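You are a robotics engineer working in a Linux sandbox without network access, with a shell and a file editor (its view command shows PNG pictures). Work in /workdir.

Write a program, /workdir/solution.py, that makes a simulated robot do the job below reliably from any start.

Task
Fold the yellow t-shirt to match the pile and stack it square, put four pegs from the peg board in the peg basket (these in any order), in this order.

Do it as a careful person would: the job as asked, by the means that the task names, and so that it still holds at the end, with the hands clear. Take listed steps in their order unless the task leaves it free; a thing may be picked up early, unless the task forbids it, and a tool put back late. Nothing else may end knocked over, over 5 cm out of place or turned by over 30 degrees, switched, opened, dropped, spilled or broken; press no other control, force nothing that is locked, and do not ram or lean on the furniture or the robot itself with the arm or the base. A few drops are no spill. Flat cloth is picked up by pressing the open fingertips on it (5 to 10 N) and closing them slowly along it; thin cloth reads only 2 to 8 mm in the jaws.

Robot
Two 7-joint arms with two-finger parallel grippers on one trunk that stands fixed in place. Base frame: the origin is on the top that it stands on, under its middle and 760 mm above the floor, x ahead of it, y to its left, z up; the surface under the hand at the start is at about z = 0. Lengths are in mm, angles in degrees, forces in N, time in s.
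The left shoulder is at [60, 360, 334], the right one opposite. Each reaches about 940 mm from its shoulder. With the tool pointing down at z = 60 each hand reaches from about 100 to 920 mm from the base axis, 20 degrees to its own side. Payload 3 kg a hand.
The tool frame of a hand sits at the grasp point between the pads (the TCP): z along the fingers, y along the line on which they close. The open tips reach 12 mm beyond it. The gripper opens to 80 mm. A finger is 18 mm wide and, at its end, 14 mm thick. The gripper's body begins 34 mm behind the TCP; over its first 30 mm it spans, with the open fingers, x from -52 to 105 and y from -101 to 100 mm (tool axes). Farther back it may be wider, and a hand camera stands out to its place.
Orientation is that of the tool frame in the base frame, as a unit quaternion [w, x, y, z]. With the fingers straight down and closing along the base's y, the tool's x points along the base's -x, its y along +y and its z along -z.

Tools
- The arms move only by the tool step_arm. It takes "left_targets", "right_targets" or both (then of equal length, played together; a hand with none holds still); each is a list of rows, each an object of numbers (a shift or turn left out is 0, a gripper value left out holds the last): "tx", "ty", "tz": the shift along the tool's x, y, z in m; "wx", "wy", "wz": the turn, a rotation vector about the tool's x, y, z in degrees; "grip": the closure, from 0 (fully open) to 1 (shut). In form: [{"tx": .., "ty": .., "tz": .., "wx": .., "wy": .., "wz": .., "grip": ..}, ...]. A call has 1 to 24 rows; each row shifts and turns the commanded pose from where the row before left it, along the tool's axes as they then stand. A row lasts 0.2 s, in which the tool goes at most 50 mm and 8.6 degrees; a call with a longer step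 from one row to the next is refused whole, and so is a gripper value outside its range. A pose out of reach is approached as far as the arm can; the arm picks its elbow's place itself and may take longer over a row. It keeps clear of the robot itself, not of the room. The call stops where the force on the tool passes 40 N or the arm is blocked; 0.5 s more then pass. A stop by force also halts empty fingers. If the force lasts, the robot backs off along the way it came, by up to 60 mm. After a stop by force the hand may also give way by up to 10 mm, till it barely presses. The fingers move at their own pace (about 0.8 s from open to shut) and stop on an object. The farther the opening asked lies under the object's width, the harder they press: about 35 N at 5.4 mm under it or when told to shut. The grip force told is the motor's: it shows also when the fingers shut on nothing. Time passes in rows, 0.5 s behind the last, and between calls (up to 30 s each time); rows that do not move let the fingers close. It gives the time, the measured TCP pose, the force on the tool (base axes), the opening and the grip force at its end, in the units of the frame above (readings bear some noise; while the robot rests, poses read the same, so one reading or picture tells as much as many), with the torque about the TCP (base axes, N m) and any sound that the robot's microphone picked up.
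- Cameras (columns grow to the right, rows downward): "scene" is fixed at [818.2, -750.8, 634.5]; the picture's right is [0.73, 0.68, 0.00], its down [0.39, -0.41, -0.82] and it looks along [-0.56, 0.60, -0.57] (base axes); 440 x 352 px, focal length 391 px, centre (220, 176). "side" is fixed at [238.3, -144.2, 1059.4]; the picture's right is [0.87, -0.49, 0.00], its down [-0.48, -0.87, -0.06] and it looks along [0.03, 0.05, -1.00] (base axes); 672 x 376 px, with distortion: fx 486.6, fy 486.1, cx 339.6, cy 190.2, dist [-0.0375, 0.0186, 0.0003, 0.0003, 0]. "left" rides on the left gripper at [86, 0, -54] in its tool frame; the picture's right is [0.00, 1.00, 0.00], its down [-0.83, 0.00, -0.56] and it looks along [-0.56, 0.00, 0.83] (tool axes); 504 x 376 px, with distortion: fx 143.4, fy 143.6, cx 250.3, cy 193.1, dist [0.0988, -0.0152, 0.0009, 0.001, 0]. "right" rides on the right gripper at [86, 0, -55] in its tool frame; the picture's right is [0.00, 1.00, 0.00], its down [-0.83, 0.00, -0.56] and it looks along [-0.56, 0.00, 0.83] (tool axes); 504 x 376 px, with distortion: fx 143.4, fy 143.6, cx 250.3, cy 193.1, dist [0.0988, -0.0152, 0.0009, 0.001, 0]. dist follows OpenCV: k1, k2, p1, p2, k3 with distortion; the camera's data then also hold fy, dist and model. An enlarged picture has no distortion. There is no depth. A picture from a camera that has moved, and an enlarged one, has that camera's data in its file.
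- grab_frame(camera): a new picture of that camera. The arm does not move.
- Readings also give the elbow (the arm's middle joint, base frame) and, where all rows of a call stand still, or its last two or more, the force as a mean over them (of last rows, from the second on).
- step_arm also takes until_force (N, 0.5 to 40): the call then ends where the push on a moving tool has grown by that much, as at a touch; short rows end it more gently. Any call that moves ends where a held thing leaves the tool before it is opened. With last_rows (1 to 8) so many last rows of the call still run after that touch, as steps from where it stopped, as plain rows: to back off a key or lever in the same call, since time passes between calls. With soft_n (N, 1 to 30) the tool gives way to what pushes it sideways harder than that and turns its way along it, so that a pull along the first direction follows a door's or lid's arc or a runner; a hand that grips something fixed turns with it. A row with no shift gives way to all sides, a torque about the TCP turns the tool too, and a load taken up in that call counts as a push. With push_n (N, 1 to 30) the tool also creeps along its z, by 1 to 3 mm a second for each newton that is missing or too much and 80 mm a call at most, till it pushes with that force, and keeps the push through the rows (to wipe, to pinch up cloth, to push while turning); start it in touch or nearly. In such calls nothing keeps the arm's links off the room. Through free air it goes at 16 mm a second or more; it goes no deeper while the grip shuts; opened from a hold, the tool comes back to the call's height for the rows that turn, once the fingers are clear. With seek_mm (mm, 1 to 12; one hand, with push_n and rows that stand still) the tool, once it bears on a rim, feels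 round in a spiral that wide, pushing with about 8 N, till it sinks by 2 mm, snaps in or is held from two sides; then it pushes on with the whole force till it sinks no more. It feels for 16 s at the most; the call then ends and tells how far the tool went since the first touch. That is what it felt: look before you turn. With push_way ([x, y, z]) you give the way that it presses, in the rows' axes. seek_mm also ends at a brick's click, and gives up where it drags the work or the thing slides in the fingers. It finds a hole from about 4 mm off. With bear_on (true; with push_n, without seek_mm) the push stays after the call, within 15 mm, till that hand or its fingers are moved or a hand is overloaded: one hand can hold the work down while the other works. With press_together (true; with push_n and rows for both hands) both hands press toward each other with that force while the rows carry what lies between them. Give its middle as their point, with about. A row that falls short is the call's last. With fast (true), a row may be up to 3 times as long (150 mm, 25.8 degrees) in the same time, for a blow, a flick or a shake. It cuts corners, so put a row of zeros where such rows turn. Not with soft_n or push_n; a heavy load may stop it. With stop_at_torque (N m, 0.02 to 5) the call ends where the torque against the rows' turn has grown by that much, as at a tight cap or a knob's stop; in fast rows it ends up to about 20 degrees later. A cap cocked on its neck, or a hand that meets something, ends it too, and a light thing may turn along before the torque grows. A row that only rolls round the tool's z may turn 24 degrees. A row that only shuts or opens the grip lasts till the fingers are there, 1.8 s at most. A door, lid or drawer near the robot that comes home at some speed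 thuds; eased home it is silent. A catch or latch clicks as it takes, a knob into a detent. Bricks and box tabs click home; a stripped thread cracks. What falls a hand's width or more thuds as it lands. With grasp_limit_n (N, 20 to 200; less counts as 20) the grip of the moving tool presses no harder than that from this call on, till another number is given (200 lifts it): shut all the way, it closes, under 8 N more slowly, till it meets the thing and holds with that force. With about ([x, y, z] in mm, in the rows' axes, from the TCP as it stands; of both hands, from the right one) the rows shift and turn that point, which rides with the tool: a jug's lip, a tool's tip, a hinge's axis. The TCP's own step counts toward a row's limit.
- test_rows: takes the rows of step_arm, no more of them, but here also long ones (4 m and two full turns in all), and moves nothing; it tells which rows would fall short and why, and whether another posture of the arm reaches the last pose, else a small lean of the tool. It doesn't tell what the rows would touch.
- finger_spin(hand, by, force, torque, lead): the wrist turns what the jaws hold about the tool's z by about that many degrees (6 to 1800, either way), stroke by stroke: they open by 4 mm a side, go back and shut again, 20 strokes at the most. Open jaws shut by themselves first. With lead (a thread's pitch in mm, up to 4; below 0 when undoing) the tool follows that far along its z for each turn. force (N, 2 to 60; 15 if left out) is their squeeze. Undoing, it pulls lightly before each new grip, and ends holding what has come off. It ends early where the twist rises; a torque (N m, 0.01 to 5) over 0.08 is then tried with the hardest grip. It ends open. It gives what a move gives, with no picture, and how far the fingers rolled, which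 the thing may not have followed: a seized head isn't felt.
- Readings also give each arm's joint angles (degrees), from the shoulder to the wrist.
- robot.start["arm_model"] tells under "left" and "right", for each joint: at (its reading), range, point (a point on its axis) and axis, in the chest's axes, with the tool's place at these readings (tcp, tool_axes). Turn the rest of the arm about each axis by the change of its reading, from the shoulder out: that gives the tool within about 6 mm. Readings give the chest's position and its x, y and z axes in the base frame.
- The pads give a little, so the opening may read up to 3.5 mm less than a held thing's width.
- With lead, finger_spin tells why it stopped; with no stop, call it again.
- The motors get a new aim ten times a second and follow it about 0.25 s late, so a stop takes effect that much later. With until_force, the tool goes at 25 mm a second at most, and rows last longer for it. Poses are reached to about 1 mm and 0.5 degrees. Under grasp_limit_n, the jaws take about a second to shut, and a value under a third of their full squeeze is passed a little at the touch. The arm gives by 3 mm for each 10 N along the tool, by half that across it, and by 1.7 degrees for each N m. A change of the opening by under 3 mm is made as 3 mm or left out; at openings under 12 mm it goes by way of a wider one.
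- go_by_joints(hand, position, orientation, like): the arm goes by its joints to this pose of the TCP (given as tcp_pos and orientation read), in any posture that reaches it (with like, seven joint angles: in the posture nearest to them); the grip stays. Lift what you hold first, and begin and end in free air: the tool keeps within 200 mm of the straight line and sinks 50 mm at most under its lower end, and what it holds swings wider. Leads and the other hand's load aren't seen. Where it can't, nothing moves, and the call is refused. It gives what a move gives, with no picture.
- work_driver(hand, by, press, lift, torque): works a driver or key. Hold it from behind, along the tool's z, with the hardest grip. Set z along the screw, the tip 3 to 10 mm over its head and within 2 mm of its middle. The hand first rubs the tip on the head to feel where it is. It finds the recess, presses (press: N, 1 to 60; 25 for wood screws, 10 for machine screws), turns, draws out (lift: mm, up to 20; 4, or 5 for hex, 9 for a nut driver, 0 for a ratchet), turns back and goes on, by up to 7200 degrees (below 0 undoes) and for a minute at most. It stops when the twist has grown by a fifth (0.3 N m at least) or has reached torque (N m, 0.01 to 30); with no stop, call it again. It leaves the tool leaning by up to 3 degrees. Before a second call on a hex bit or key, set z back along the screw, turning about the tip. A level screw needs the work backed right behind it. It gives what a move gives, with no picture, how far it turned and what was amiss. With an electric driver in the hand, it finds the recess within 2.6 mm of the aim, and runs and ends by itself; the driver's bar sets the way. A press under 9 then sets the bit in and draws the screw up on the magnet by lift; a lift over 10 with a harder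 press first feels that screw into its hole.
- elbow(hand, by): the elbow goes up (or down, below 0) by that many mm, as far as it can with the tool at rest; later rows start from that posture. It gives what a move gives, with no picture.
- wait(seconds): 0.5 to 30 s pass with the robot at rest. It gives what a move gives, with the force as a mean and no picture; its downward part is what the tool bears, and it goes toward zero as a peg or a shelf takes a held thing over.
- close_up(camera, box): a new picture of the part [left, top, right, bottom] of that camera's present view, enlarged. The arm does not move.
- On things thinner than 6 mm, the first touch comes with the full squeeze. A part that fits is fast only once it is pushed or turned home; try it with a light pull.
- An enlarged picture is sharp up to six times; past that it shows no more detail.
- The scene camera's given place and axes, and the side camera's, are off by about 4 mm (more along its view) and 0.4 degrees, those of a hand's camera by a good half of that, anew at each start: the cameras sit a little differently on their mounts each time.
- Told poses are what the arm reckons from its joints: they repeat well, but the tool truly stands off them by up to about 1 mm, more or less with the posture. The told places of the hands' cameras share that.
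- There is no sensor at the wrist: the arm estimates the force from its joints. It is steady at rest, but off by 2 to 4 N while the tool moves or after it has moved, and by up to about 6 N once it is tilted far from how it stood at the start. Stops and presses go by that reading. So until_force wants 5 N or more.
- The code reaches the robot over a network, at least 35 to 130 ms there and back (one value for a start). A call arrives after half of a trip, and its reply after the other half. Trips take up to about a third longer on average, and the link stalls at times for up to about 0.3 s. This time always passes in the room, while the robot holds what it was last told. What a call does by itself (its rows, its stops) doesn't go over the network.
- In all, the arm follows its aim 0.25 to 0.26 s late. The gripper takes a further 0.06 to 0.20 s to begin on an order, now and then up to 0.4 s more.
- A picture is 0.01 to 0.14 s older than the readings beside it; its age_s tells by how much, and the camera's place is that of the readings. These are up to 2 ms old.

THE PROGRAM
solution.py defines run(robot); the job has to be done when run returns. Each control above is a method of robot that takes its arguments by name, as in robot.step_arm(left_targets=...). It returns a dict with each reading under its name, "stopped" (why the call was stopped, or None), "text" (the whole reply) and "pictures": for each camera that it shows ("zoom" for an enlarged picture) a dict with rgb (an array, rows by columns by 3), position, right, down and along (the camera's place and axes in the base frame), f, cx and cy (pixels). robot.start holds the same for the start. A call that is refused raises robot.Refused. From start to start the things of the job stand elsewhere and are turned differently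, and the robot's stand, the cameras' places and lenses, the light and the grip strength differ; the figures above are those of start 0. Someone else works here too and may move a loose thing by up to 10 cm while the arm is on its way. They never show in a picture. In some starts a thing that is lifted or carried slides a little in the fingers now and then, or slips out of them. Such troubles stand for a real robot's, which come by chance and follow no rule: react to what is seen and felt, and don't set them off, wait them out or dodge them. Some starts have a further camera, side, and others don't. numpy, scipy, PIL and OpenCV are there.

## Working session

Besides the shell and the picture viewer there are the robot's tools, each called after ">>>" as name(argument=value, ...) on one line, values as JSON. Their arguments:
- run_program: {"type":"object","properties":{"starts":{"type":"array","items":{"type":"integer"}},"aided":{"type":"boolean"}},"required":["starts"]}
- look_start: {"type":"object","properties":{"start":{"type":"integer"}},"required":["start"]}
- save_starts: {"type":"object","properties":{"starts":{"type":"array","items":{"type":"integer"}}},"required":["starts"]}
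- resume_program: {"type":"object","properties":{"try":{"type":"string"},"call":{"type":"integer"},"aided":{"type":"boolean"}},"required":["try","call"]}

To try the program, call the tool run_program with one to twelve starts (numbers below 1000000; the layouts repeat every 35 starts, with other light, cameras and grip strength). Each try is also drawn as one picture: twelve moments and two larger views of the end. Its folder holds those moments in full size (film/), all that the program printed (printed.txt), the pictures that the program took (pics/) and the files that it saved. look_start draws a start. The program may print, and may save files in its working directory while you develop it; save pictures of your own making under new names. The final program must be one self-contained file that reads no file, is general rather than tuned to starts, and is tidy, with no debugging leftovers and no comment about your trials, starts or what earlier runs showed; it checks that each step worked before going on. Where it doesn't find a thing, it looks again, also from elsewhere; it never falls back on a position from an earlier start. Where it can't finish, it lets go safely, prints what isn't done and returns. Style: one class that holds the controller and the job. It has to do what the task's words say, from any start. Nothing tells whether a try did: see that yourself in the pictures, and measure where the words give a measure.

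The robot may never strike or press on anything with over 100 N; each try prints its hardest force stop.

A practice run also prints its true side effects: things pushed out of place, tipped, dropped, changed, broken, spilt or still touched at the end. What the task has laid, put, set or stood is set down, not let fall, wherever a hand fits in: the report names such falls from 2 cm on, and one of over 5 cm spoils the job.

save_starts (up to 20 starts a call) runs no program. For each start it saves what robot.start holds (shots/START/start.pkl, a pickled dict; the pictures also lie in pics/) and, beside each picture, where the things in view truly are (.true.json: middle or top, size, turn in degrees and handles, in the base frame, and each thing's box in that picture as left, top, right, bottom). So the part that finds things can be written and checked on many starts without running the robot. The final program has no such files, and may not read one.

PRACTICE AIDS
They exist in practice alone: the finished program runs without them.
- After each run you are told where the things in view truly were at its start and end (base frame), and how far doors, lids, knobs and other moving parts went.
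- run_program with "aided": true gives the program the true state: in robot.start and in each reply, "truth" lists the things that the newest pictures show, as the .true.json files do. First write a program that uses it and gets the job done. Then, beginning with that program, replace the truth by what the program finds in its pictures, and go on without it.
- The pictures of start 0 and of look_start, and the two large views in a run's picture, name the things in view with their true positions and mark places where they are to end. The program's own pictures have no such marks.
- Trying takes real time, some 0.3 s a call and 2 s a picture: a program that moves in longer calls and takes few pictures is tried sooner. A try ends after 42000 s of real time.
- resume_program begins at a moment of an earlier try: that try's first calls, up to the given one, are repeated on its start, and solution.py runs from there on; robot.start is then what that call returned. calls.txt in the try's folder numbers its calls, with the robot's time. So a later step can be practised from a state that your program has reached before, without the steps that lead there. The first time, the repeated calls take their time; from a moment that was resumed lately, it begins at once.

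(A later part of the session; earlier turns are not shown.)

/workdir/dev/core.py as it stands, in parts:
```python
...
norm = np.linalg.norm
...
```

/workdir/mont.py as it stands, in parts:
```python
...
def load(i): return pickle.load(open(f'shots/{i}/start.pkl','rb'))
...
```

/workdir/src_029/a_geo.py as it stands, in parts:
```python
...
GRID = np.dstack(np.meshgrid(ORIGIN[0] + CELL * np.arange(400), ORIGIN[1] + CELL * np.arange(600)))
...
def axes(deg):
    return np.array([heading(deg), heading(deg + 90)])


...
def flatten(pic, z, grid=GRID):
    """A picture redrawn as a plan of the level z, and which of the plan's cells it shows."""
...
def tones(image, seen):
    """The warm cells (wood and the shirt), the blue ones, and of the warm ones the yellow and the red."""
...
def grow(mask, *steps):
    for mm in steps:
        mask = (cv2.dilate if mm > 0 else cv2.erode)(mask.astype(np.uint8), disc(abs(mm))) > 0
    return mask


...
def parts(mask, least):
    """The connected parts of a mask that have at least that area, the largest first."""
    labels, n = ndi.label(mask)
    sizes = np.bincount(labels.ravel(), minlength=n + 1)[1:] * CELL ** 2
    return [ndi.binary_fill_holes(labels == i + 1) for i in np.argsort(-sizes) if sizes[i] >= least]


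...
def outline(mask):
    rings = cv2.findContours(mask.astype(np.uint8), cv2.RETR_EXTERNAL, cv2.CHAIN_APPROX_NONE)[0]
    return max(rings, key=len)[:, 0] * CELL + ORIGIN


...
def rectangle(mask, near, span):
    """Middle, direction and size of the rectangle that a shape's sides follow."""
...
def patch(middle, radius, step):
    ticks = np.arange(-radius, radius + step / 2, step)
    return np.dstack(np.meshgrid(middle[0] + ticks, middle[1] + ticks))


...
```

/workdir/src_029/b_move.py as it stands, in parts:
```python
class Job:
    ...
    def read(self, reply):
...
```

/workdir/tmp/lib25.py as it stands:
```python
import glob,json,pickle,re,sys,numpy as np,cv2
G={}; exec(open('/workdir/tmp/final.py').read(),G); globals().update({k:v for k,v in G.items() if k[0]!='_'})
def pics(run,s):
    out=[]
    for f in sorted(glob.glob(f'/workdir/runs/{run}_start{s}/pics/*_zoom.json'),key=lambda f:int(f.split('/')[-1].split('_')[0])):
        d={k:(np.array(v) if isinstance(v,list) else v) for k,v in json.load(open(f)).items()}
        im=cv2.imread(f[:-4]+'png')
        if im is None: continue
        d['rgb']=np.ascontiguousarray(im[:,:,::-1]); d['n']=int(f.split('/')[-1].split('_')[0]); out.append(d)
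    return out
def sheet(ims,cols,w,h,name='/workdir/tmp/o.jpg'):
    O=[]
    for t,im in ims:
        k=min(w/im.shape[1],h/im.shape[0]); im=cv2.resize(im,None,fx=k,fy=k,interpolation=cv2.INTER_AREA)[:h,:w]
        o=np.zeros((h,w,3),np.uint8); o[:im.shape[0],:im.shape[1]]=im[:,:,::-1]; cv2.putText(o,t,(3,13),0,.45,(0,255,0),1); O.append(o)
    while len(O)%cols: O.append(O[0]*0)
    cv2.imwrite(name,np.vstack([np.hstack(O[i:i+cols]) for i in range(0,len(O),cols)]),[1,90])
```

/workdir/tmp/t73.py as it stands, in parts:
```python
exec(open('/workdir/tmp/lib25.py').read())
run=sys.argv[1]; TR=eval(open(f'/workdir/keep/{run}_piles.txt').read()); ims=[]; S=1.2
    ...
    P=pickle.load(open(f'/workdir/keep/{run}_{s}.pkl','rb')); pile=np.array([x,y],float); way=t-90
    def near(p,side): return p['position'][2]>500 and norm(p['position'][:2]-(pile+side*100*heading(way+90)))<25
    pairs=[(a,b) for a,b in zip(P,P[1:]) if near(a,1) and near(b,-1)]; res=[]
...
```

View /workdir/tmp/o.jpg

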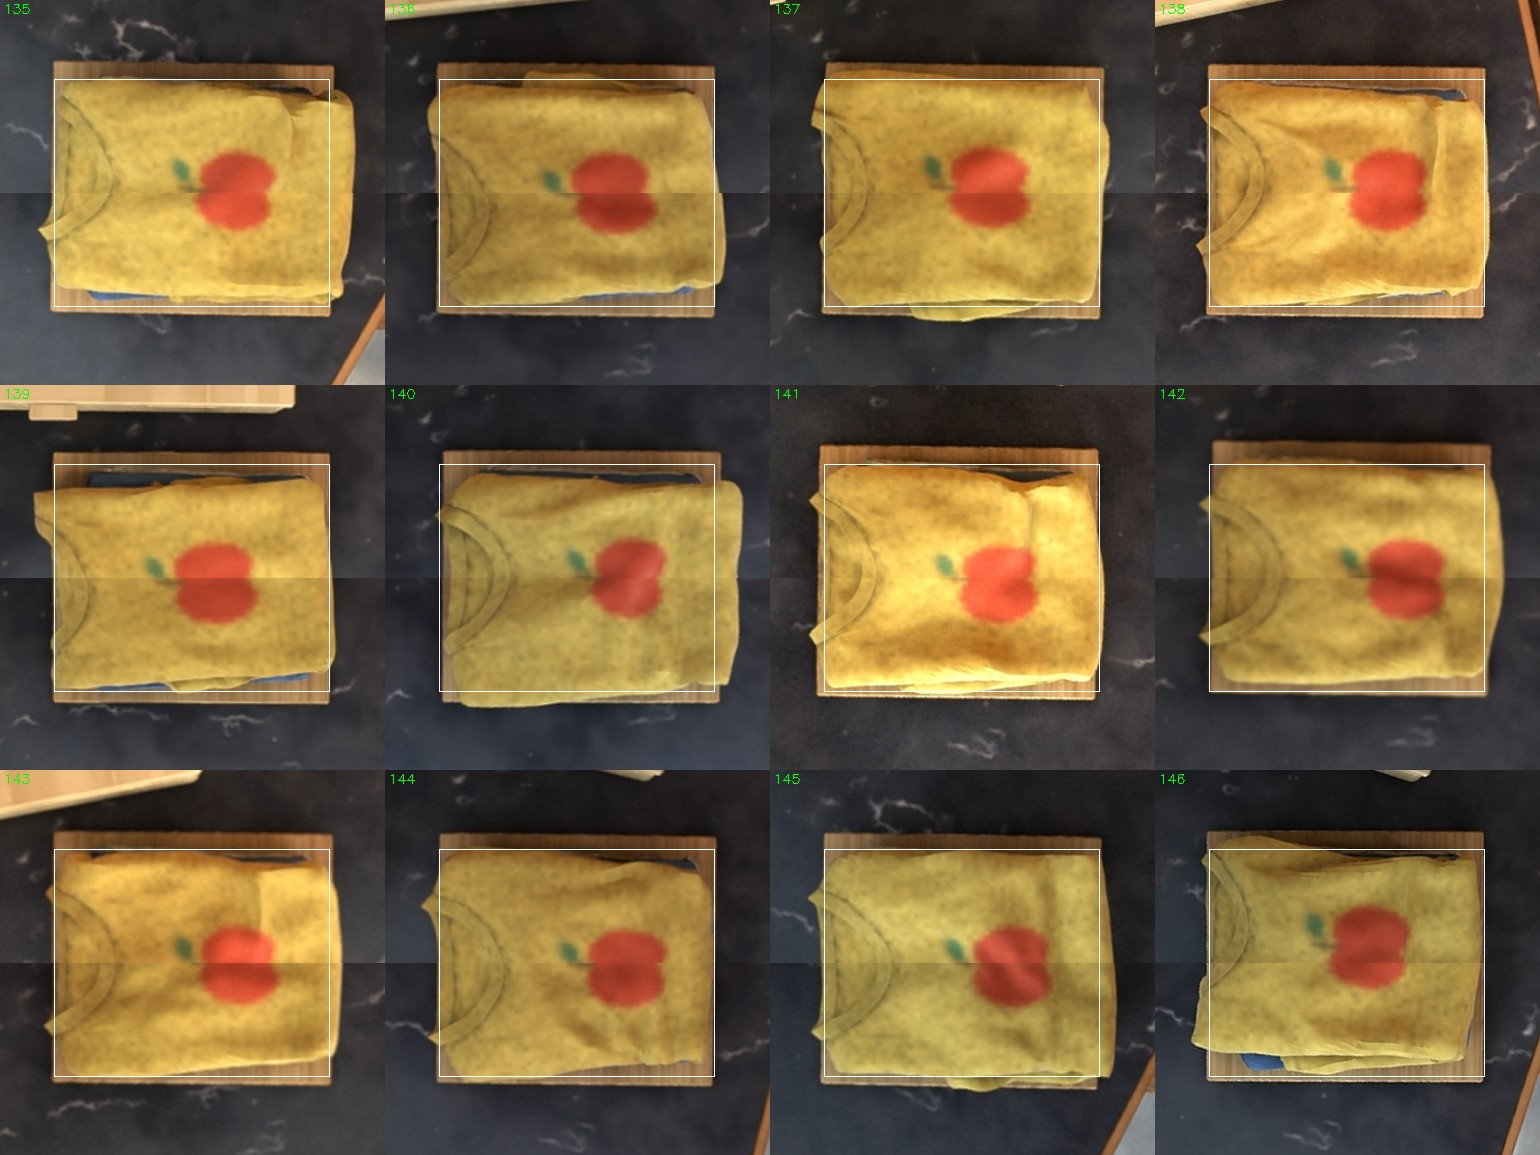

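```bash
cd /workdir; cat > tmp/t85.py <<'E'
exec(open('/workdir/tmp/lib25.py').read())
TR=eval(open('/workdir/keep/030_piles.txt').read()); ims=[]; S=1.2
for s,(x,y,t) in list(TR.items()):
    P=pickle.load(open(f'/workdir/keep/030_{s}.pkl','rb')); pile=np.array([x,y],float); way=t-90
    Q=[p for p in P if 480<p['position'][2]<600 and norm(p['position'][:2]-pile)<130]
    for p in Q:
        im,seen=flatten(p,46); b=parts(grow(tones(im,seen)[1],2,-6,4),15000)
        if b:
            L=(outline(b[0])-pile)@axes(way).T; m,d,size=rectangle(b[0],way,10); print(s,'size',size.round(),'hull',L.min(0).round(),L.max(0).round(),np.ptp(L,axis=0).round())
            g=pile+patch((0,0),160,1/S)@axes(way); A=np.ascontiguousarray(flatten(p,44,g)[0].astype(np.uint8)); px=lambda p:tuple(int(x) for x in (np.array(p)+160)*S)
            cv2.rectangle(A,px((-114.5,-94.5)),px((114.5,94.5)),(255,255,255),1); ims.append((str(s),A[::-1])); break
sheet(ims[:4],4,385,385)
E
python3 tmp/t85.py; python3 - <<'E'
import json,glob
f=sorted(glob.glob('/workdir/shots/*/pics/*scene.true.json'))[0]
d=json.load(open(f)); T=d if isinstance(d,list) else d.get('things',d)
for t in T:
    if any(k in t['name'] for k in ('shirt','linen')): print({k:v for k,v in t.items() if k!='box'})
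E
```

```text
135 size [205. 175.] hull [-108.  -94.] [109.  90.] [217. 184.]
136 size [204. 169.] hull [-105.  -89.] [109.  86.] [213. 176.]
137 size [204. 170.] hull [-106.  -90.] [109.  87.] [215. 176.]
138 size [203. 170.] hull [-107.  -95.] [106.  86.] [213. 180.]
139 size [203. 169.] hull [-104.  -92.] [107.  84.] [212. 176.]
140 size [204. 170.] hull [-103.  -92.] [113.  86.] [216. 178.]
141 size [203. 170.] hull [-109.  -92.] [105.  88.] [214. 180.]
142 size [202. 169.] hull [-102.  -86.] [109.  92.] [211. 178.]
143 size [204. 169.] hull [-106.  -89.] [108.  88.] [214. 177.]
144 size [203. 169.] hull [-106.  -88.] [107.  87.] [213. 176.]
145 size [202. 173.] hull [-107.  -95.] [107.  90.] [214. 184.]
146 size [203. 175.] hull [-109. -111.] [107.  90.] [215. 201.]
{'name': 'yellow t-shirt', 'centre': [336.0, 53.0, 30.0], 'corners': [[227.0, 54.0, 11.0], [376.0, -61.0, 8.0], [432.0, 35.0, 3.0], [322.0, 142.0, 9.0]], 'top_z': 98.0, 'own_corners': [[265.0, 45.0, 2.0], [320.0, 51.0, 1.0], [372.0, -49.0, 1.0], [276.0, 128.0, 1.0]], 'lies_open': 0.2, 'neck': [423.0, 26.0, 4.0]}
```

View /workdir/tmp/o.jpg

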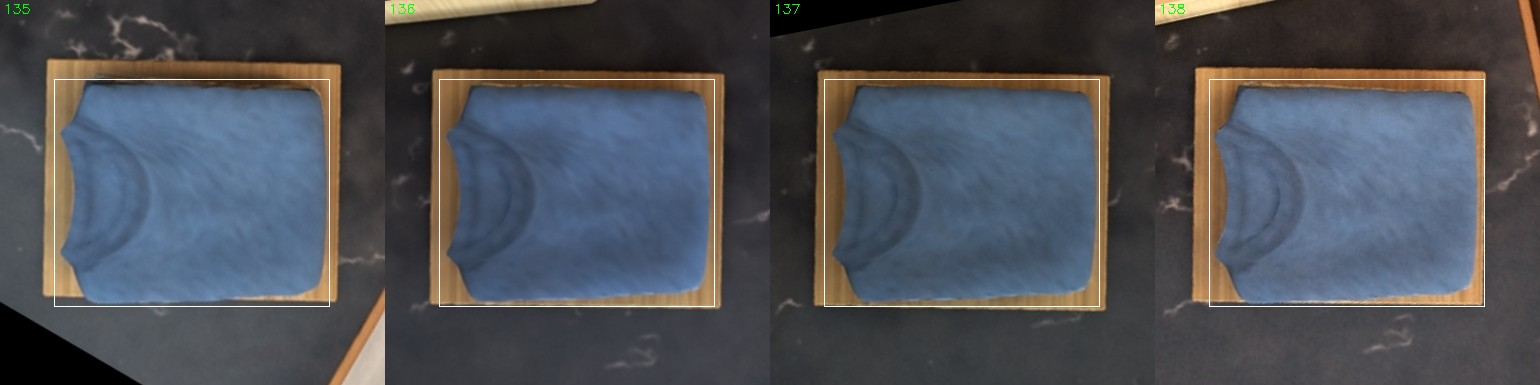

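View /workdir/runs/030_start135/film.png

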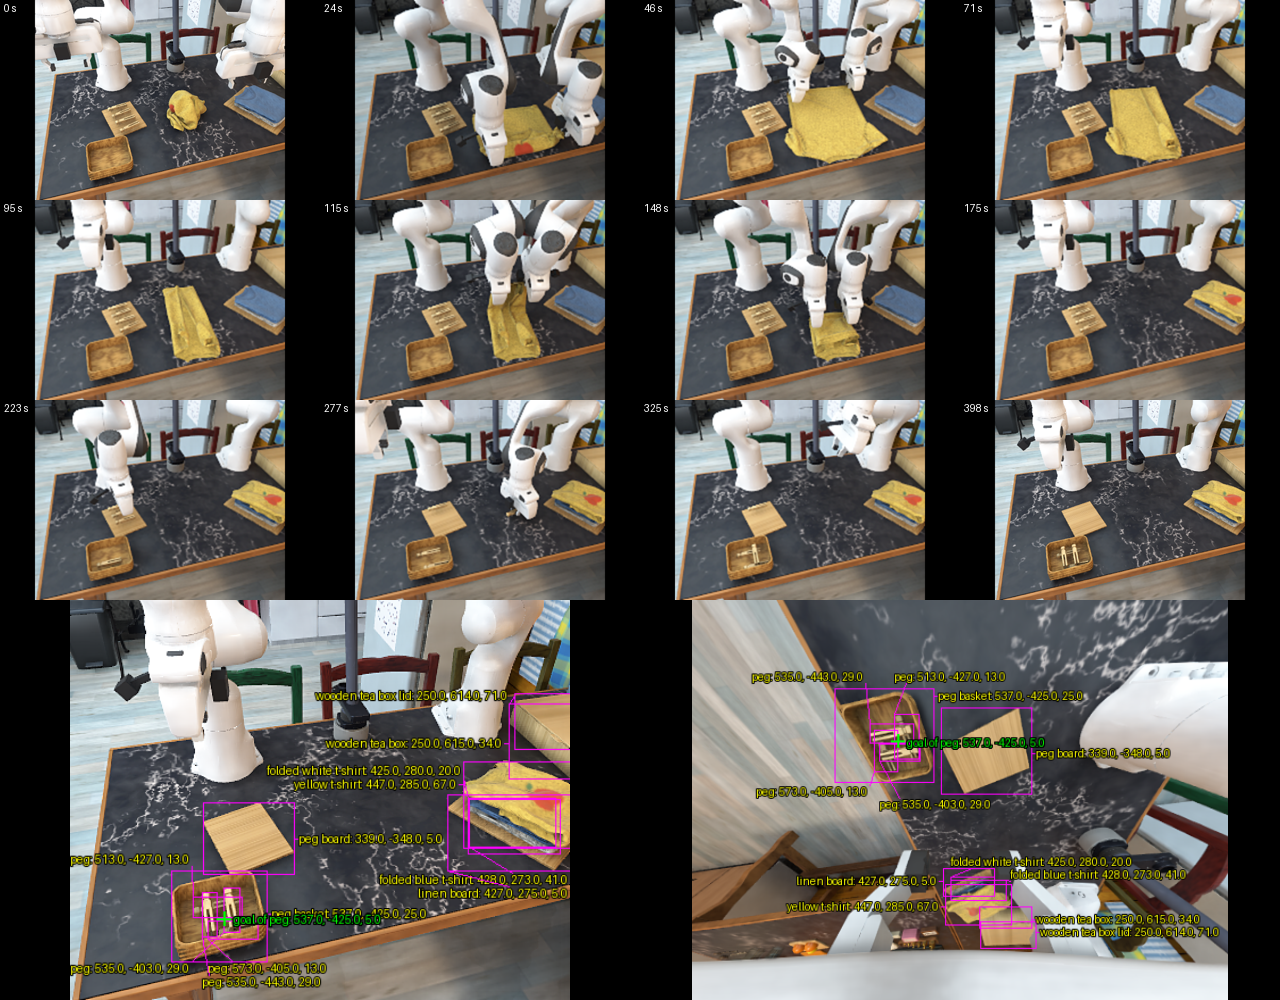

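```bash
cd /workdir; python3 - <<'E'
import json,glob
seen=set()
for f in sorted(glob.glob('/workdir/shots/*/pics/*.true.json')):
    d=json.load(open(f)); T=d if isinstance(d,list) else d.get('things',d)
    for t in T:
        if any(k in t['name'] for k in ('folded','linen','peg board')):
            key=(t['name'],str(t.get('size')))
            if key not in seen: seen.add(key); print(f[15:],t)
E
cat > tmp/t86.py <<'E'
exec(open('/workdir/tmp/lib25.py').read())
TR=eval(open('/workdir/keep/030_piles.txt').read()); ims=[]; S=2.4
for s,(x,y,t) in list(TR.items()):
    P=pickle.load(open(f'/workdir/keep/030_{s}.pkl','rb')); pile=np.array([x,y],float); way=t-90
    Q=[p for p in P if 480<p['position'][2]<600 and norm(p['position'][:2]-pile)<130]
    for p in Q:
        im,seen=flatten(p,10); w,b,*_=tones(im,seen)
        if parts(grow(b,2,-6,4),15000):
            m=parts(grow((w|b)&(norm(GRID-pile,axis=2)<190),6,-6,-8,8),15000)[0]; c,d,size=rectangle(m,way,6); print(s,'board',size.round(),((c-pile)@axes(way).T).round(),'cam z',p['position'][2].round()); break
E
python3 tmp/t86.py
```

```text
0/pics/000_left.true.json {'name': 'peg board', 'centre': [297.0, -245.0, 5.0], 'size': [140.0, 180.0, 10.0], 'yaw': 86.0, 'tilt': 0, 'foot_top_z': [0.0, 10.0]}
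14/pics/000_left.true.json {'name': 'folded blue t-shirt', 'centre': [401.0, 284.0, 41.0], 'size': [189.0, 229.0, 21.0], 'yaw': 84.0, 'tilt': 0, 'foot_top_z': [31.0, 52.0], 'box': [405, -7, 521, 120]}
14/pics/000_left.true.json {'name': 'folded white t-shirt', 'centre': [400.0, 294.0, 20.0], 'size': [189.0, 229.0, 21.0], 'yaw': 83.0, 'tilt': 0, 'foot_top_z': [8.0, 32.0], 'box': [393, -9, 488, 121]}
27/pics/000_left.true.json {'name': 'linen board', 'centre': [387.0, 283.0, 5.0], 'size': [210.0, 260.0, 10.0], 'yaw': 82.0, 'tilt': 0, 'foot_top_z': [0.0, 10.0], 'box': [303, -7, 412, 120]}
135 board [260. 213.] [1. 3.] cam z 553.0
136 board [260. 206.] [-1.  5.] cam z 554.0
137 board [261. 207.] [0. 5.] cam z 554.0
138 board [259. 207.] [-2.  4.] cam z 551.0
139 board [259. 206.] [-0.  2.] cam z 554.0
140 board [260. 206.] [3. 4.] cam z 554.0
141 board [262. 211.] [-4.  6.] cam z 553.0
142 board [260. 209.] [ 2. 10.] cam z 554.0
143 board [261. 208.] [-1.  6.] cam z 554.0
144 board [258. 206.] [-1.  5.] cam z 554.0
145 board [256. 211.] [-0.  2.] cam z 554.0
146 board [252. 213.] [1. 4.] cam z 554.0
```

```bash
cd /workdir; ls; wc -l solution.py src/*.py; cmp solution.py keep/final_030.py && echo same; ls runs | tail -15
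```

```text
build.py
dev
keep
mo.py
mo2.py
mo3.py
mont.py
ov.sh
pics
runs
shots
solution.py
src
src_013
src_014
src_015
src_016
src_017
src_018
src_019
src_020
src_021
src_024
src_025
src_026
src_029
start0
tmp
  1371 solution.py
   369 src/a_geo.py
   234 src/b_move.py
   598 src/c_cloth.py
   219 src/d_pegs.py
  2791 total
same
029_start132
029_start133
029_start134
030_start135
030_start136
030_start137
030_start138
030_start139
030_start140
030_start141
030_start142
030_start143
030_start144
030_start145
030_start146
```

```bash
cd /workdir; cat src/a_geo.py
```

```text
"""Folds the yellow t-shirt and stacks it on its pile, then puts the four pegs in their basket.

The shirt is shaken out and laid face down with its collar away from the robot. Its sides are folded in and its hem
is folded up. The packet is lifted by that fold and laid on the pile, which turns it over, so the collar is on top.
Everything is found in pictures of the hand cameras, redrawn as plans of the table. Units are mm and degrees.
"""
import contextlib
import itertools

import cv2
import numpy as np
from numpy.linalg import norm
from scipy import ndimage as ndi
from scipy.spatial.transform import Rotation

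HANDS = ('left', 'right')
SIDE = {'left': 1.0, 'right': -1.0}
OTHER = {'left': 'right', 'right': 'left'}
SHOULDER = {'left': np.array([60.0, 360.0]), 'right': np.array([60.0, -360.0])}
SHOULDER_HEIGHT = 334
UPPER_ARM, FOREARM = 327, 393
WRIST_SPAN = (233, 690)
BODY = np.array([(x, y, -34) for x in (-40, 0, 40) for y in (-100, -50, 0, 50, 100)]
                + [(x, y, -38) for x in (75, 105) for y in (-25, 25)], float)

CELL = 2.0
ORIGIN = np.array([-40.0, -600.0])
GRID = np.dstack(np.meshgrid(ORIGIN[0] + CELL * np.arange(400), ORIGIN[1] + CELL * np.arange(600)))
X, Y = GRID[..., 0], GRID[..., 1]

SHIRT = np.array([(0, 155), (130, 155), (237, 181), (275, 210), (310, 236), (350, 185)], float)
FOLD = 92
PACKET = 226
MARGINS = (3, 2, 1, 0, 0, -2)
PILE_TOP = 52
PILE_SIZE = np.array([224.0, 184.0])
BASKET_HALF = np.array([75.0, 65.0])
RIM = 50


def unit(v):
    return np.asarray(v, float) / max(norm(v), 1e-9)


def heading(deg):
    return np.array([np.cos(np.radians(deg)), np.sin(np.radians(deg))])


def axes(deg):
    return np.array([heading(deg), heading(deg + 90)])


def angle(v):
    return float(np.degrees(np.arctan2(v[1], v[0])))


def wrap(deg, near=0.0, period=360):
    return near + (deg - near + period / 2) % period - period / 2


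def at(xy, z):
    return np.array([xy[0], xy[1], z], float)


def box(middle, half_x, half_y):
    return [at(np.add(middle, (x, y)), 0) for x in (-half_x, half_x) for y in (-half_y, half_y)]


def attitude(yaw, lean):
    """Tool axes for fingers that point down, turned by yaw and leaning toward the level vector lean."""
    turn = Rotation.from_rotvec([lean[1], -lean[0], 0], degrees=True) * Rotation.from_euler('z', yaw, degrees=True)
    return turn.as_matrix() @ np.diag([-1.0, 1.0, -1.0])


def wrist(hand, pos, lean):
    """Where a pose puts the wrist, reckoned from its shoulder."""
    fingers = attitude(0, lean)[:, 2]
    flange = np.asarray(pos, float) - at(SHOULDER[hand], SHOULDER_HEIGHT) - 207 * fingers
    level = at(flange, 0)
    return flange - 88 * unit(level - fingers * (level @ fingers))


def strain(hand, pos, lean):
    """By how much a pose puts the wrist too near to its shoulder or too far from it."""
    span = norm(wrist(hand, pos, lean))
    return max(WRIST_SPAN[0] - span, span - WRIST_SPAN[1], 0)


def upright(hand, pos, yaw, lean):
    """Roughly the joint angles for a pose, with the elbow above the line from the shoulder to the wrist."""
    reach = wrist(hand, pos, lean)
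    span, bearing = np.clip(norm(reach), *WRIST_SPAN), angle(reach)
    at_shoulder, at_elbow = (np.degrees(np.arccos((UPPER_ARM ** 2 + side ** 2 - across ** 2) / (2 * UPPER_ARM * side)))
                             for side, across in ((span, FOREARM), (FOREARM, span)))
    lift, bend = 75.4 - angle((norm(reach[:2]), reach[2])) - at_shoulder, 206.7 - at_elbow
    pitch = 180 - lift - bend - lean @ heading(bearing)
    return [-SIDE[hand] * bearing, lift, 0, bend, 0, pitch, SIDE[hand] * (yaw - bearing)]


def off_stand(hand, pos, yaw, lean):
    """How far a gripper's body at a pose stays from the axis of that hand's arm stand."""
    return norm((pos + BODY @ attitude(yaw, lean).T)[:, :2] - SHOULDER[hand], axis=1).min()


def reachable(hand, pos, lean=(0, 0), way=None):
    """The lean nearest to the given one, changed along way, with which the arm reaches pos."""
    way = unit(pos[:2] - SHOULDER[hand]) if way is None else way
    leans = [np.asarray(lean, float) + k * way for k in sorted(range(-40, 41), key=abs)]
    easy = next((tried for tried in leans if strain(hand, pos, tried) == 0), None)
    return min(leans, key=lambda tried: strain(hand, pos, tried)) if easy is None else easy


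def project(pic, points):
    d = np.asarray(points, float) - pic['position']
    depth = d @ pic['along']
    depth = np.where(depth > 1.0, depth, np.nan)
    x, y = d @ pic['right'] / depth, d @ pic['down'] / depth
    if pic.get('dist') is not None:
        k1, k2, _, _, k3 = pic['dist']
        r = np.minimum(x * x + y * y, 4.5)
        x, y = np.array([x, y]) * (1 + r * (k1 + r * (k2 + r * k3)))
    return np.stack([pic['cx'] + pic['f'] * x, pic['cy'] + pic.get('fy', pic['f']) * y], -1)


def flatten(pic, z, grid=GRID):
    """A picture redrawn as a plan of the level z, and which of the plan's cells it shows."""
    uv = project(pic, np.dstack([grid, np.full(grid.shape[:2], float(z))]))
    u, v = np.moveaxis(np.nan_to_num(uv, nan=-9.0).astype(np.float32) - 0.5, 2, 0)
    height, width = pic['rgb'].shape[:2]
    seen = (u >= 0) & (u <= width - 1) & (v >= 0) & (v <= height - 1)
    return cv2.remap(pic['rgb'], u.copy(), v.copy(), cv2.INTER_LINEAR).astype(np.float32), seen


def tones(image, seen):
    """The warm cells (wood and the shirt), the blue ones, and of the warm ones the yellow and the red."""
    bright = image.max(2)
    table = np.median(image[seen & (bright <= np.percentile(bright[seen], 25))], 0) + 8
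    balanced, level = image / (table / table.mean()) ** 0.7, table.mean() - 8
    r, _, b = np.moveaxis(cv2.GaussianBlur(balanced, (0, 0), 0.6), 2, 0)
    warm = seen & (r - b > 0.36 * r) & (r - b > 0.3 * level + 8)
    blue = seen & (b - r > 0.22 * b) & (b > 1.3 * level + 10)
    tint = np.log(cv2.GaussianBlur(balanced, (0, 0), 1.0) + 4) @ (-1.4, 2.4, -1)
    return warm & (r - b > 0.45 * level + 8), blue, warm & (tint > 0.28), warm & (tint < -0.4)


def disc(mm):
    n = 2 * int(round(mm / CELL)) + 1
    return cv2.getStructuringElement(cv2.MORPH_ELLIPSE, (n, n))


def grow(mask, *steps):
    for mm in steps:
        mask = (cv2.dilate if mm > 0 else cv2.erode)(mask.astype(np.uint8), disc(abs(mm))) > 0
    return mask


def area(mask):
    return float(mask.sum()) * CELL ** 2


def parts(mask, least):
    """The connected parts of a mask that have at least that area, the largest first."""
    labels, n = ndi.label(mask)
    sizes = np.bincount(labels.ravel(), minlength=n + 1)[1:] * CELL ** 2
    return [ndi.binary_fill_holes(labels == i + 1) for i in np.argsort(-sizes) if sizes[i] >= least]


def sample(plan, points):
    cells = (np.asarray(points, float) - ORIGIN) / CELL
    values = ndi.map_coordinates(plan.astype(np.float32), cells.reshape(-1, 2).T[::-1], order=1)
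    return values.reshape(cells.shape[:-1])


def window(mask, origin, direction, lengths, widths):
    """A mask sampled in a turned frame: one row for each length along the direction, one column for each width."""
    return sample(mask, origin + np.dstack(np.meshgrid(lengths, widths, indexing='ij')) @ axes(direction)) > 0.5


def side_edge(mask, origin, direction, side, lengths):
    """How far a shape reaches to the left (1) or right (-1) of a line, at each length along it."""
    widths = np.arange(0, 180, CELL)
    return (window(mask, origin, direction, lengths, side * widths) * widths).max(1)


def outline(mask):
    rings = cv2.findContours(mask.astype(np.uint8), cv2.RETR_EXTERNAL, cv2.CHAIN_APPROX_NONE)[0]
    return max(rings, key=len)[:, 0] * CELL + ORIGIN


def inward(mask, tip, depth):
    points = GRID[mask]
    return tip + depth * unit(points[norm(points - tip, axis=1) < 42].mean(0) - tip)


def corners(mask, bluntest=0.43, radius=30):
    """Convex corners of a shape, each with the share of a disc round it that the shape fills."""
    ring, kernel = outline(mask), disc(radius).astype(np.float32)
    filled = sample(cv2.filter2D(mask.astype(np.float32), -1, kernel / kernel.sum()), ring)
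    found = []
    for i in np.argsort(filled):
        if filled[i] < bluntest and filled[i] <= filled[norm(ring - ring[i], axis=1) < radius].min():
            if all(norm(ring[i] - tip) > radius for tip, _ in found):
                found.append((ring[i], filled[i]))
    return found


def rectangle(mask, near, span):
    """Middle, direction and size of the rectangle that a shape's sides follow."""
    points, ring, fits = GRID[mask], outline(mask), []
    for direction in near + np.arange(-span, span + 0.1, 0.5):
        low, high = np.percentile(points @ axes(direction).T, [5, 95], axis=0)
        middle, half = (low + high) / 2, (high - low) / 1.8
        miss = np.minimum(abs((abs(ring @ axes(direction).T - middle) - half).max(1)), 10).mean()
        fits.append((miss, middle @ axes(direction), direction, 2 * half))
    return min(fits, key=lambda fit: fit[0])[1:]


def find_cloth(yellow, red):
    """The largest yellow thing, with its red print, or None."""
    found = parts(grow(yellow | grow(red, -2, 8, -6), 4, -4, -4, 6), 8000)
    return next((part for part in found if area(part & yellow) > 0.5 * area(part)), None)


def creasing(image, yellow, red, zone):
    """How sharply the shading changes in a zone of the shirt, away from edges and print; over 1.2 is creased."""
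    cloth = find_cloth(yellow, red)
    if cloth is None:
        return 0
    leaf = grow(cloth, -6) & grow(cloth & red, 30) & (image[..., 1] > image[..., 0])
    plain = zone & grow(cloth, -14) & ~grow(cloth & red, 8) & ~grow(leaf, 10)
    steepness = ndi.gaussian_gradient_magnitude(np.log(image[..., 1] + 4), 1.0)[plain]
    return 10 * np.ptp(np.percentile(steepness, [50, 97])) if plain.any() else 0


def suits_both_hands(between):
    """Whether the two hands can take spots that lie so far from each other."""
    distance = norm(between, axis=-1)
    return (distance > np.where(abs(between[..., 1]) > 115, 160, 198)) & (distance < 480)


def way_in(mask, p, q):
    """The direction in which a shape lies, square to the line between two points of its outline."""
    way = angle(p - q) + 90
    return way + 180 * ((GRID[mask].mean(0) - p) @ heading(way) < 0)


def straight_ends(mask):
    """Pairs of corners that could end the hem: how unlike it they are, the corners, the way into the shirt."""
    for (p, sharp_p), (q, sharp_q) in itertools.combinations(corners(mask, 0.46), 2):
        half, middle, way = norm(p - q) / 2, (p + q) / 2, way_in(mask, p, q)
        if not 108 < half < 168:
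            continue
        inside = window(mask, middle, way, np.arange(14, 130, 8), np.linspace(14 - half, half - 14, 20)).mean()
        before = window(mask, middle, way, np.arange(-60, -22, 6), np.linspace(-half, half, 20)).mean()
        beside = max(window(mask, middle, way, np.arange(0, 130, 8), side * np.arange(175, 215, 5)).mean()
                     for side in (-1, 1))
        unlike = 1 - inside + before + beside + max(sharp_p + sharp_q - 0.6, 0) + abs(2 * half - 295) / 500
        yield unlike, p, q, way


def pattern(mask, hem, way):
    """A spread shirt's hem middle, axis and size, and how badly its far end fits a collar between shoulders."""
    lengths, widths = np.arange(-40, 480, CELL), np.arange(-260, 261, CELL)
    trunk = np.arange(30, 201, CELL)
    for _ in range(2):
        rows = window(mask, hem, way, trunk, widths)
        low, high = widths[rows.argmax(1)], widths[::-1][rows[:, ::-1].argmax(1)]
        slope, shift = np.polyfit(trunk, (low + high) / 2, 1)
        hem, way = hem + shift * heading(way + 90), way + np.degrees(np.arctan(slope))
    shape = window(mask, hem, way, lengths, widths)
    near, far = lengths[shape.argmax(0)], lengths[::-1][shape[::-1].argmax(0)] * shape.any(0)
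    fits = []
    for shift, tilt in itertools.product(range(-50, 51, 2), np.arange(-0.15, 0.16, 0.05)):
        span = abs(widths - shift) < 100
        u = widths[span] - shift
        rest = far[span] - tilt * u - np.interp(abs(u), [0, 24, 48, 66, 100], [0, 2, 13, 3, -13])
        fits.append((np.minimum(abs(rest - np.median(rest)), 15).mean() + 3 * abs(tilt), np.median(rest), shift))
    misfit, length, shift = min(fits)
    hem, neck = hem + np.median(near[abs(widths) < 110]) * heading(way), hem + (length, shift) @ axes(way)
    return dict(hem=hem, way=angle(neck - hem), length=norm(neck - hem), width=np.median(high - low), skew=shift,
                misfit=misfit)


def patch(middle, radius, step):
    ticks = np.arange(-radius, radius + step / 2, step)
    return np.dstack(np.meshgrid(middle[0] + ticks, middle[1] + ticks))


def find_basket(pic, near, radius, directions, edge):
    """Middle and long direction of the rim of the basket, which is browner than the board, or None."""
    grid, eye = patch(near, radius + 100, CELL), pic['position']
    image, seen = flatten(pic, RIM, grid)
    on_table = eye[0] + (grid[..., 0] - eye[0]) * eye[2] / (eye[2] - RIM) < edge - 7
    warm = tones(image, seen)[0] & on_table
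    if not warm.any():
        return None
    woven = np.where(seen & on_table, warm * 2.0 - 1, 0).astype(np.float32)
    brown = np.log(image + 4) @ (2, 0, -4)
    brown = cv2.blur(np.clip(brown - np.median(brown[warm]), -1, 1) * warm, (61, 61))
    fits = []
    for direction in directions:
        out = norm(np.maximum(abs(patch((0, 0), 110, CELL) @ axes(direction).T) - (BASKET_HALF - 20), 0), axis=2) - 20
        zones = (0.5, out < 0), (1, abs(out + 4) < 4), (-1, abs(out - 4) < 4)
        kernel = sum(weight * zone / zone.sum() for weight, zone in zones).astype(np.float32)
        score = cv2.filter2D(woven, -1, kernel, borderType=cv2.BORDER_CONSTANT) + brown
        score[norm(grid - near, axis=2) > radius] = 0
        cell = np.unravel_index(score.argmax(), score.shape)
        fits.append((score[cell], grid[cell], direction))
    score, middle, direction = max(fits, key=lambda fit: fit[0])
    return (middle, direction) if score > 1.25 else None


def finger_room(spot, yaw, gap, pegs):
    """How far the open fingers at a spot stay from the pegs."""
    tips = spot + [(x, side * (gap / 2 + y)) for x in (-9, 0, 9) for y in (0, 7, 14) for side in (-1, 1)] @ axes(yaw)
    return min(((abs((tips - middle) @ axes(way).T) - (44, 8)).max(1).min() for _, middle, way in pegs), default=99)


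def same_peg(peg, middle):
    """Whether a peg, given as (score, middle, direction), is the one that was seen with its middle there."""
    return (abs((peg[1] - middle) @ axes(peg[2]).T) < (45, 15)).all()


def find_pegs(pic, grid, free, directions):
    """Pale bars of a peg's size, best with a slot, on the free cells of a plan: (score, middle, direction)."""
    step = grid[0, 1, 0] - grid[0, 0, 0]
    image, seen = flatten(pic, 24, grid)
    if not (seen & free).any():
        return []
    warm, _, yellow, _ = tones(image, seen)
    free = free & seen & ~grow(yellow, -8, 12)
    red, green, blue = np.moveaxis(np.log(image + 4), 2, 0)
    table = seen & (red <= np.percentile(red[seen], 20))
    chroma = green - blue - min(np.median((green - blue)[table]), 0.1)
    wood = free & (warm | (chroma > 0.2) & (red > np.median(red[table]) + 0.5))
    if wood.sum() * step ** 2 < 400:
        return []
    tint = np.clip(chroma / np.median(chroma[wood]) * 5 - 1.2, 0, 1) * free
    board = grow(wood, *np.array([3, -3, -24, 32]) * CELL / step)
    ground = np.where(board, np.median(blue[board & wood]) if board.any() else 0, np.median(blue[table]))
    pale = cv2.morphologyEx(np.clip(blue - ground, 0, 0.55) * tint, cv2.MORPH_CLOSE, disc(4 * CELL / step))
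    lit = np.clip(red - np.median(red[wood]) + 0.6, 0, 0.7) * tint

    def mean(plan, length, width):
        inside = np.minimum(frame - (length[0], width[0]), (length[1], width[1]) - frame)
        kernel = np.clip(inside / step + 0.5, 0, 1).prod(2).astype(np.float32)
        return cv2.filter2D(plan.astype(np.float32), -1, kernel / kernel.sum(), borderType=cv2.BORDER_CONSTANT)

    def slot(end):
        lengths = [np.sort(end * np.array(part)) for part in ((-4, 14), (14, 32), (-22, -8))]
        *dark, body = (mean(lit, length, (-1.5, 1.5)) for length in lengths)
        prongs = [mean(lit, length, side) - middle
                  for length, middle in zip(lengths, dark) for side in ((-7, -3), (3, 7))]
        return np.clip(np.min([body - dark[0], *prongs], 0), 0, None)

    scores = []
    for direction in directions:
        frame = patch((0, 0), 60, step) @ axes(direction).T
        steps = [mean(pale, third, (-7, 7)) - np.maximum(mean(pale, third, (-18, -11)), mean(pale, third, (11, 18)))
                 for third in ((-42, -14), (-14, 14), (14, 42))]
        steps += [mean(pale, end, (-7, 7)) - mean(pale, past, (-7, 7))
                  for end, past in (((30, 42), (47, 56)), ((-42, -30), (-56, -47)))]
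        scores.append(0.6 * np.mean(steps, 0) + 0.4 * np.min(steps, 0) + np.maximum(slot(1), slot(-1)))
    best, turn, found = np.max(scores, 0), np.argmax(scores, 0), []
    while best.max() > 0.2:
        cell = np.unravel_index(best.argmax(), best.shape)
        found.append((best[cell], grid[cell], directions[turn[cell]]))
        best[(abs((grid - grid[cell]) @ axes(found[-1][2]).T) < (60, 20)).all(2)] = 0
    return found
```

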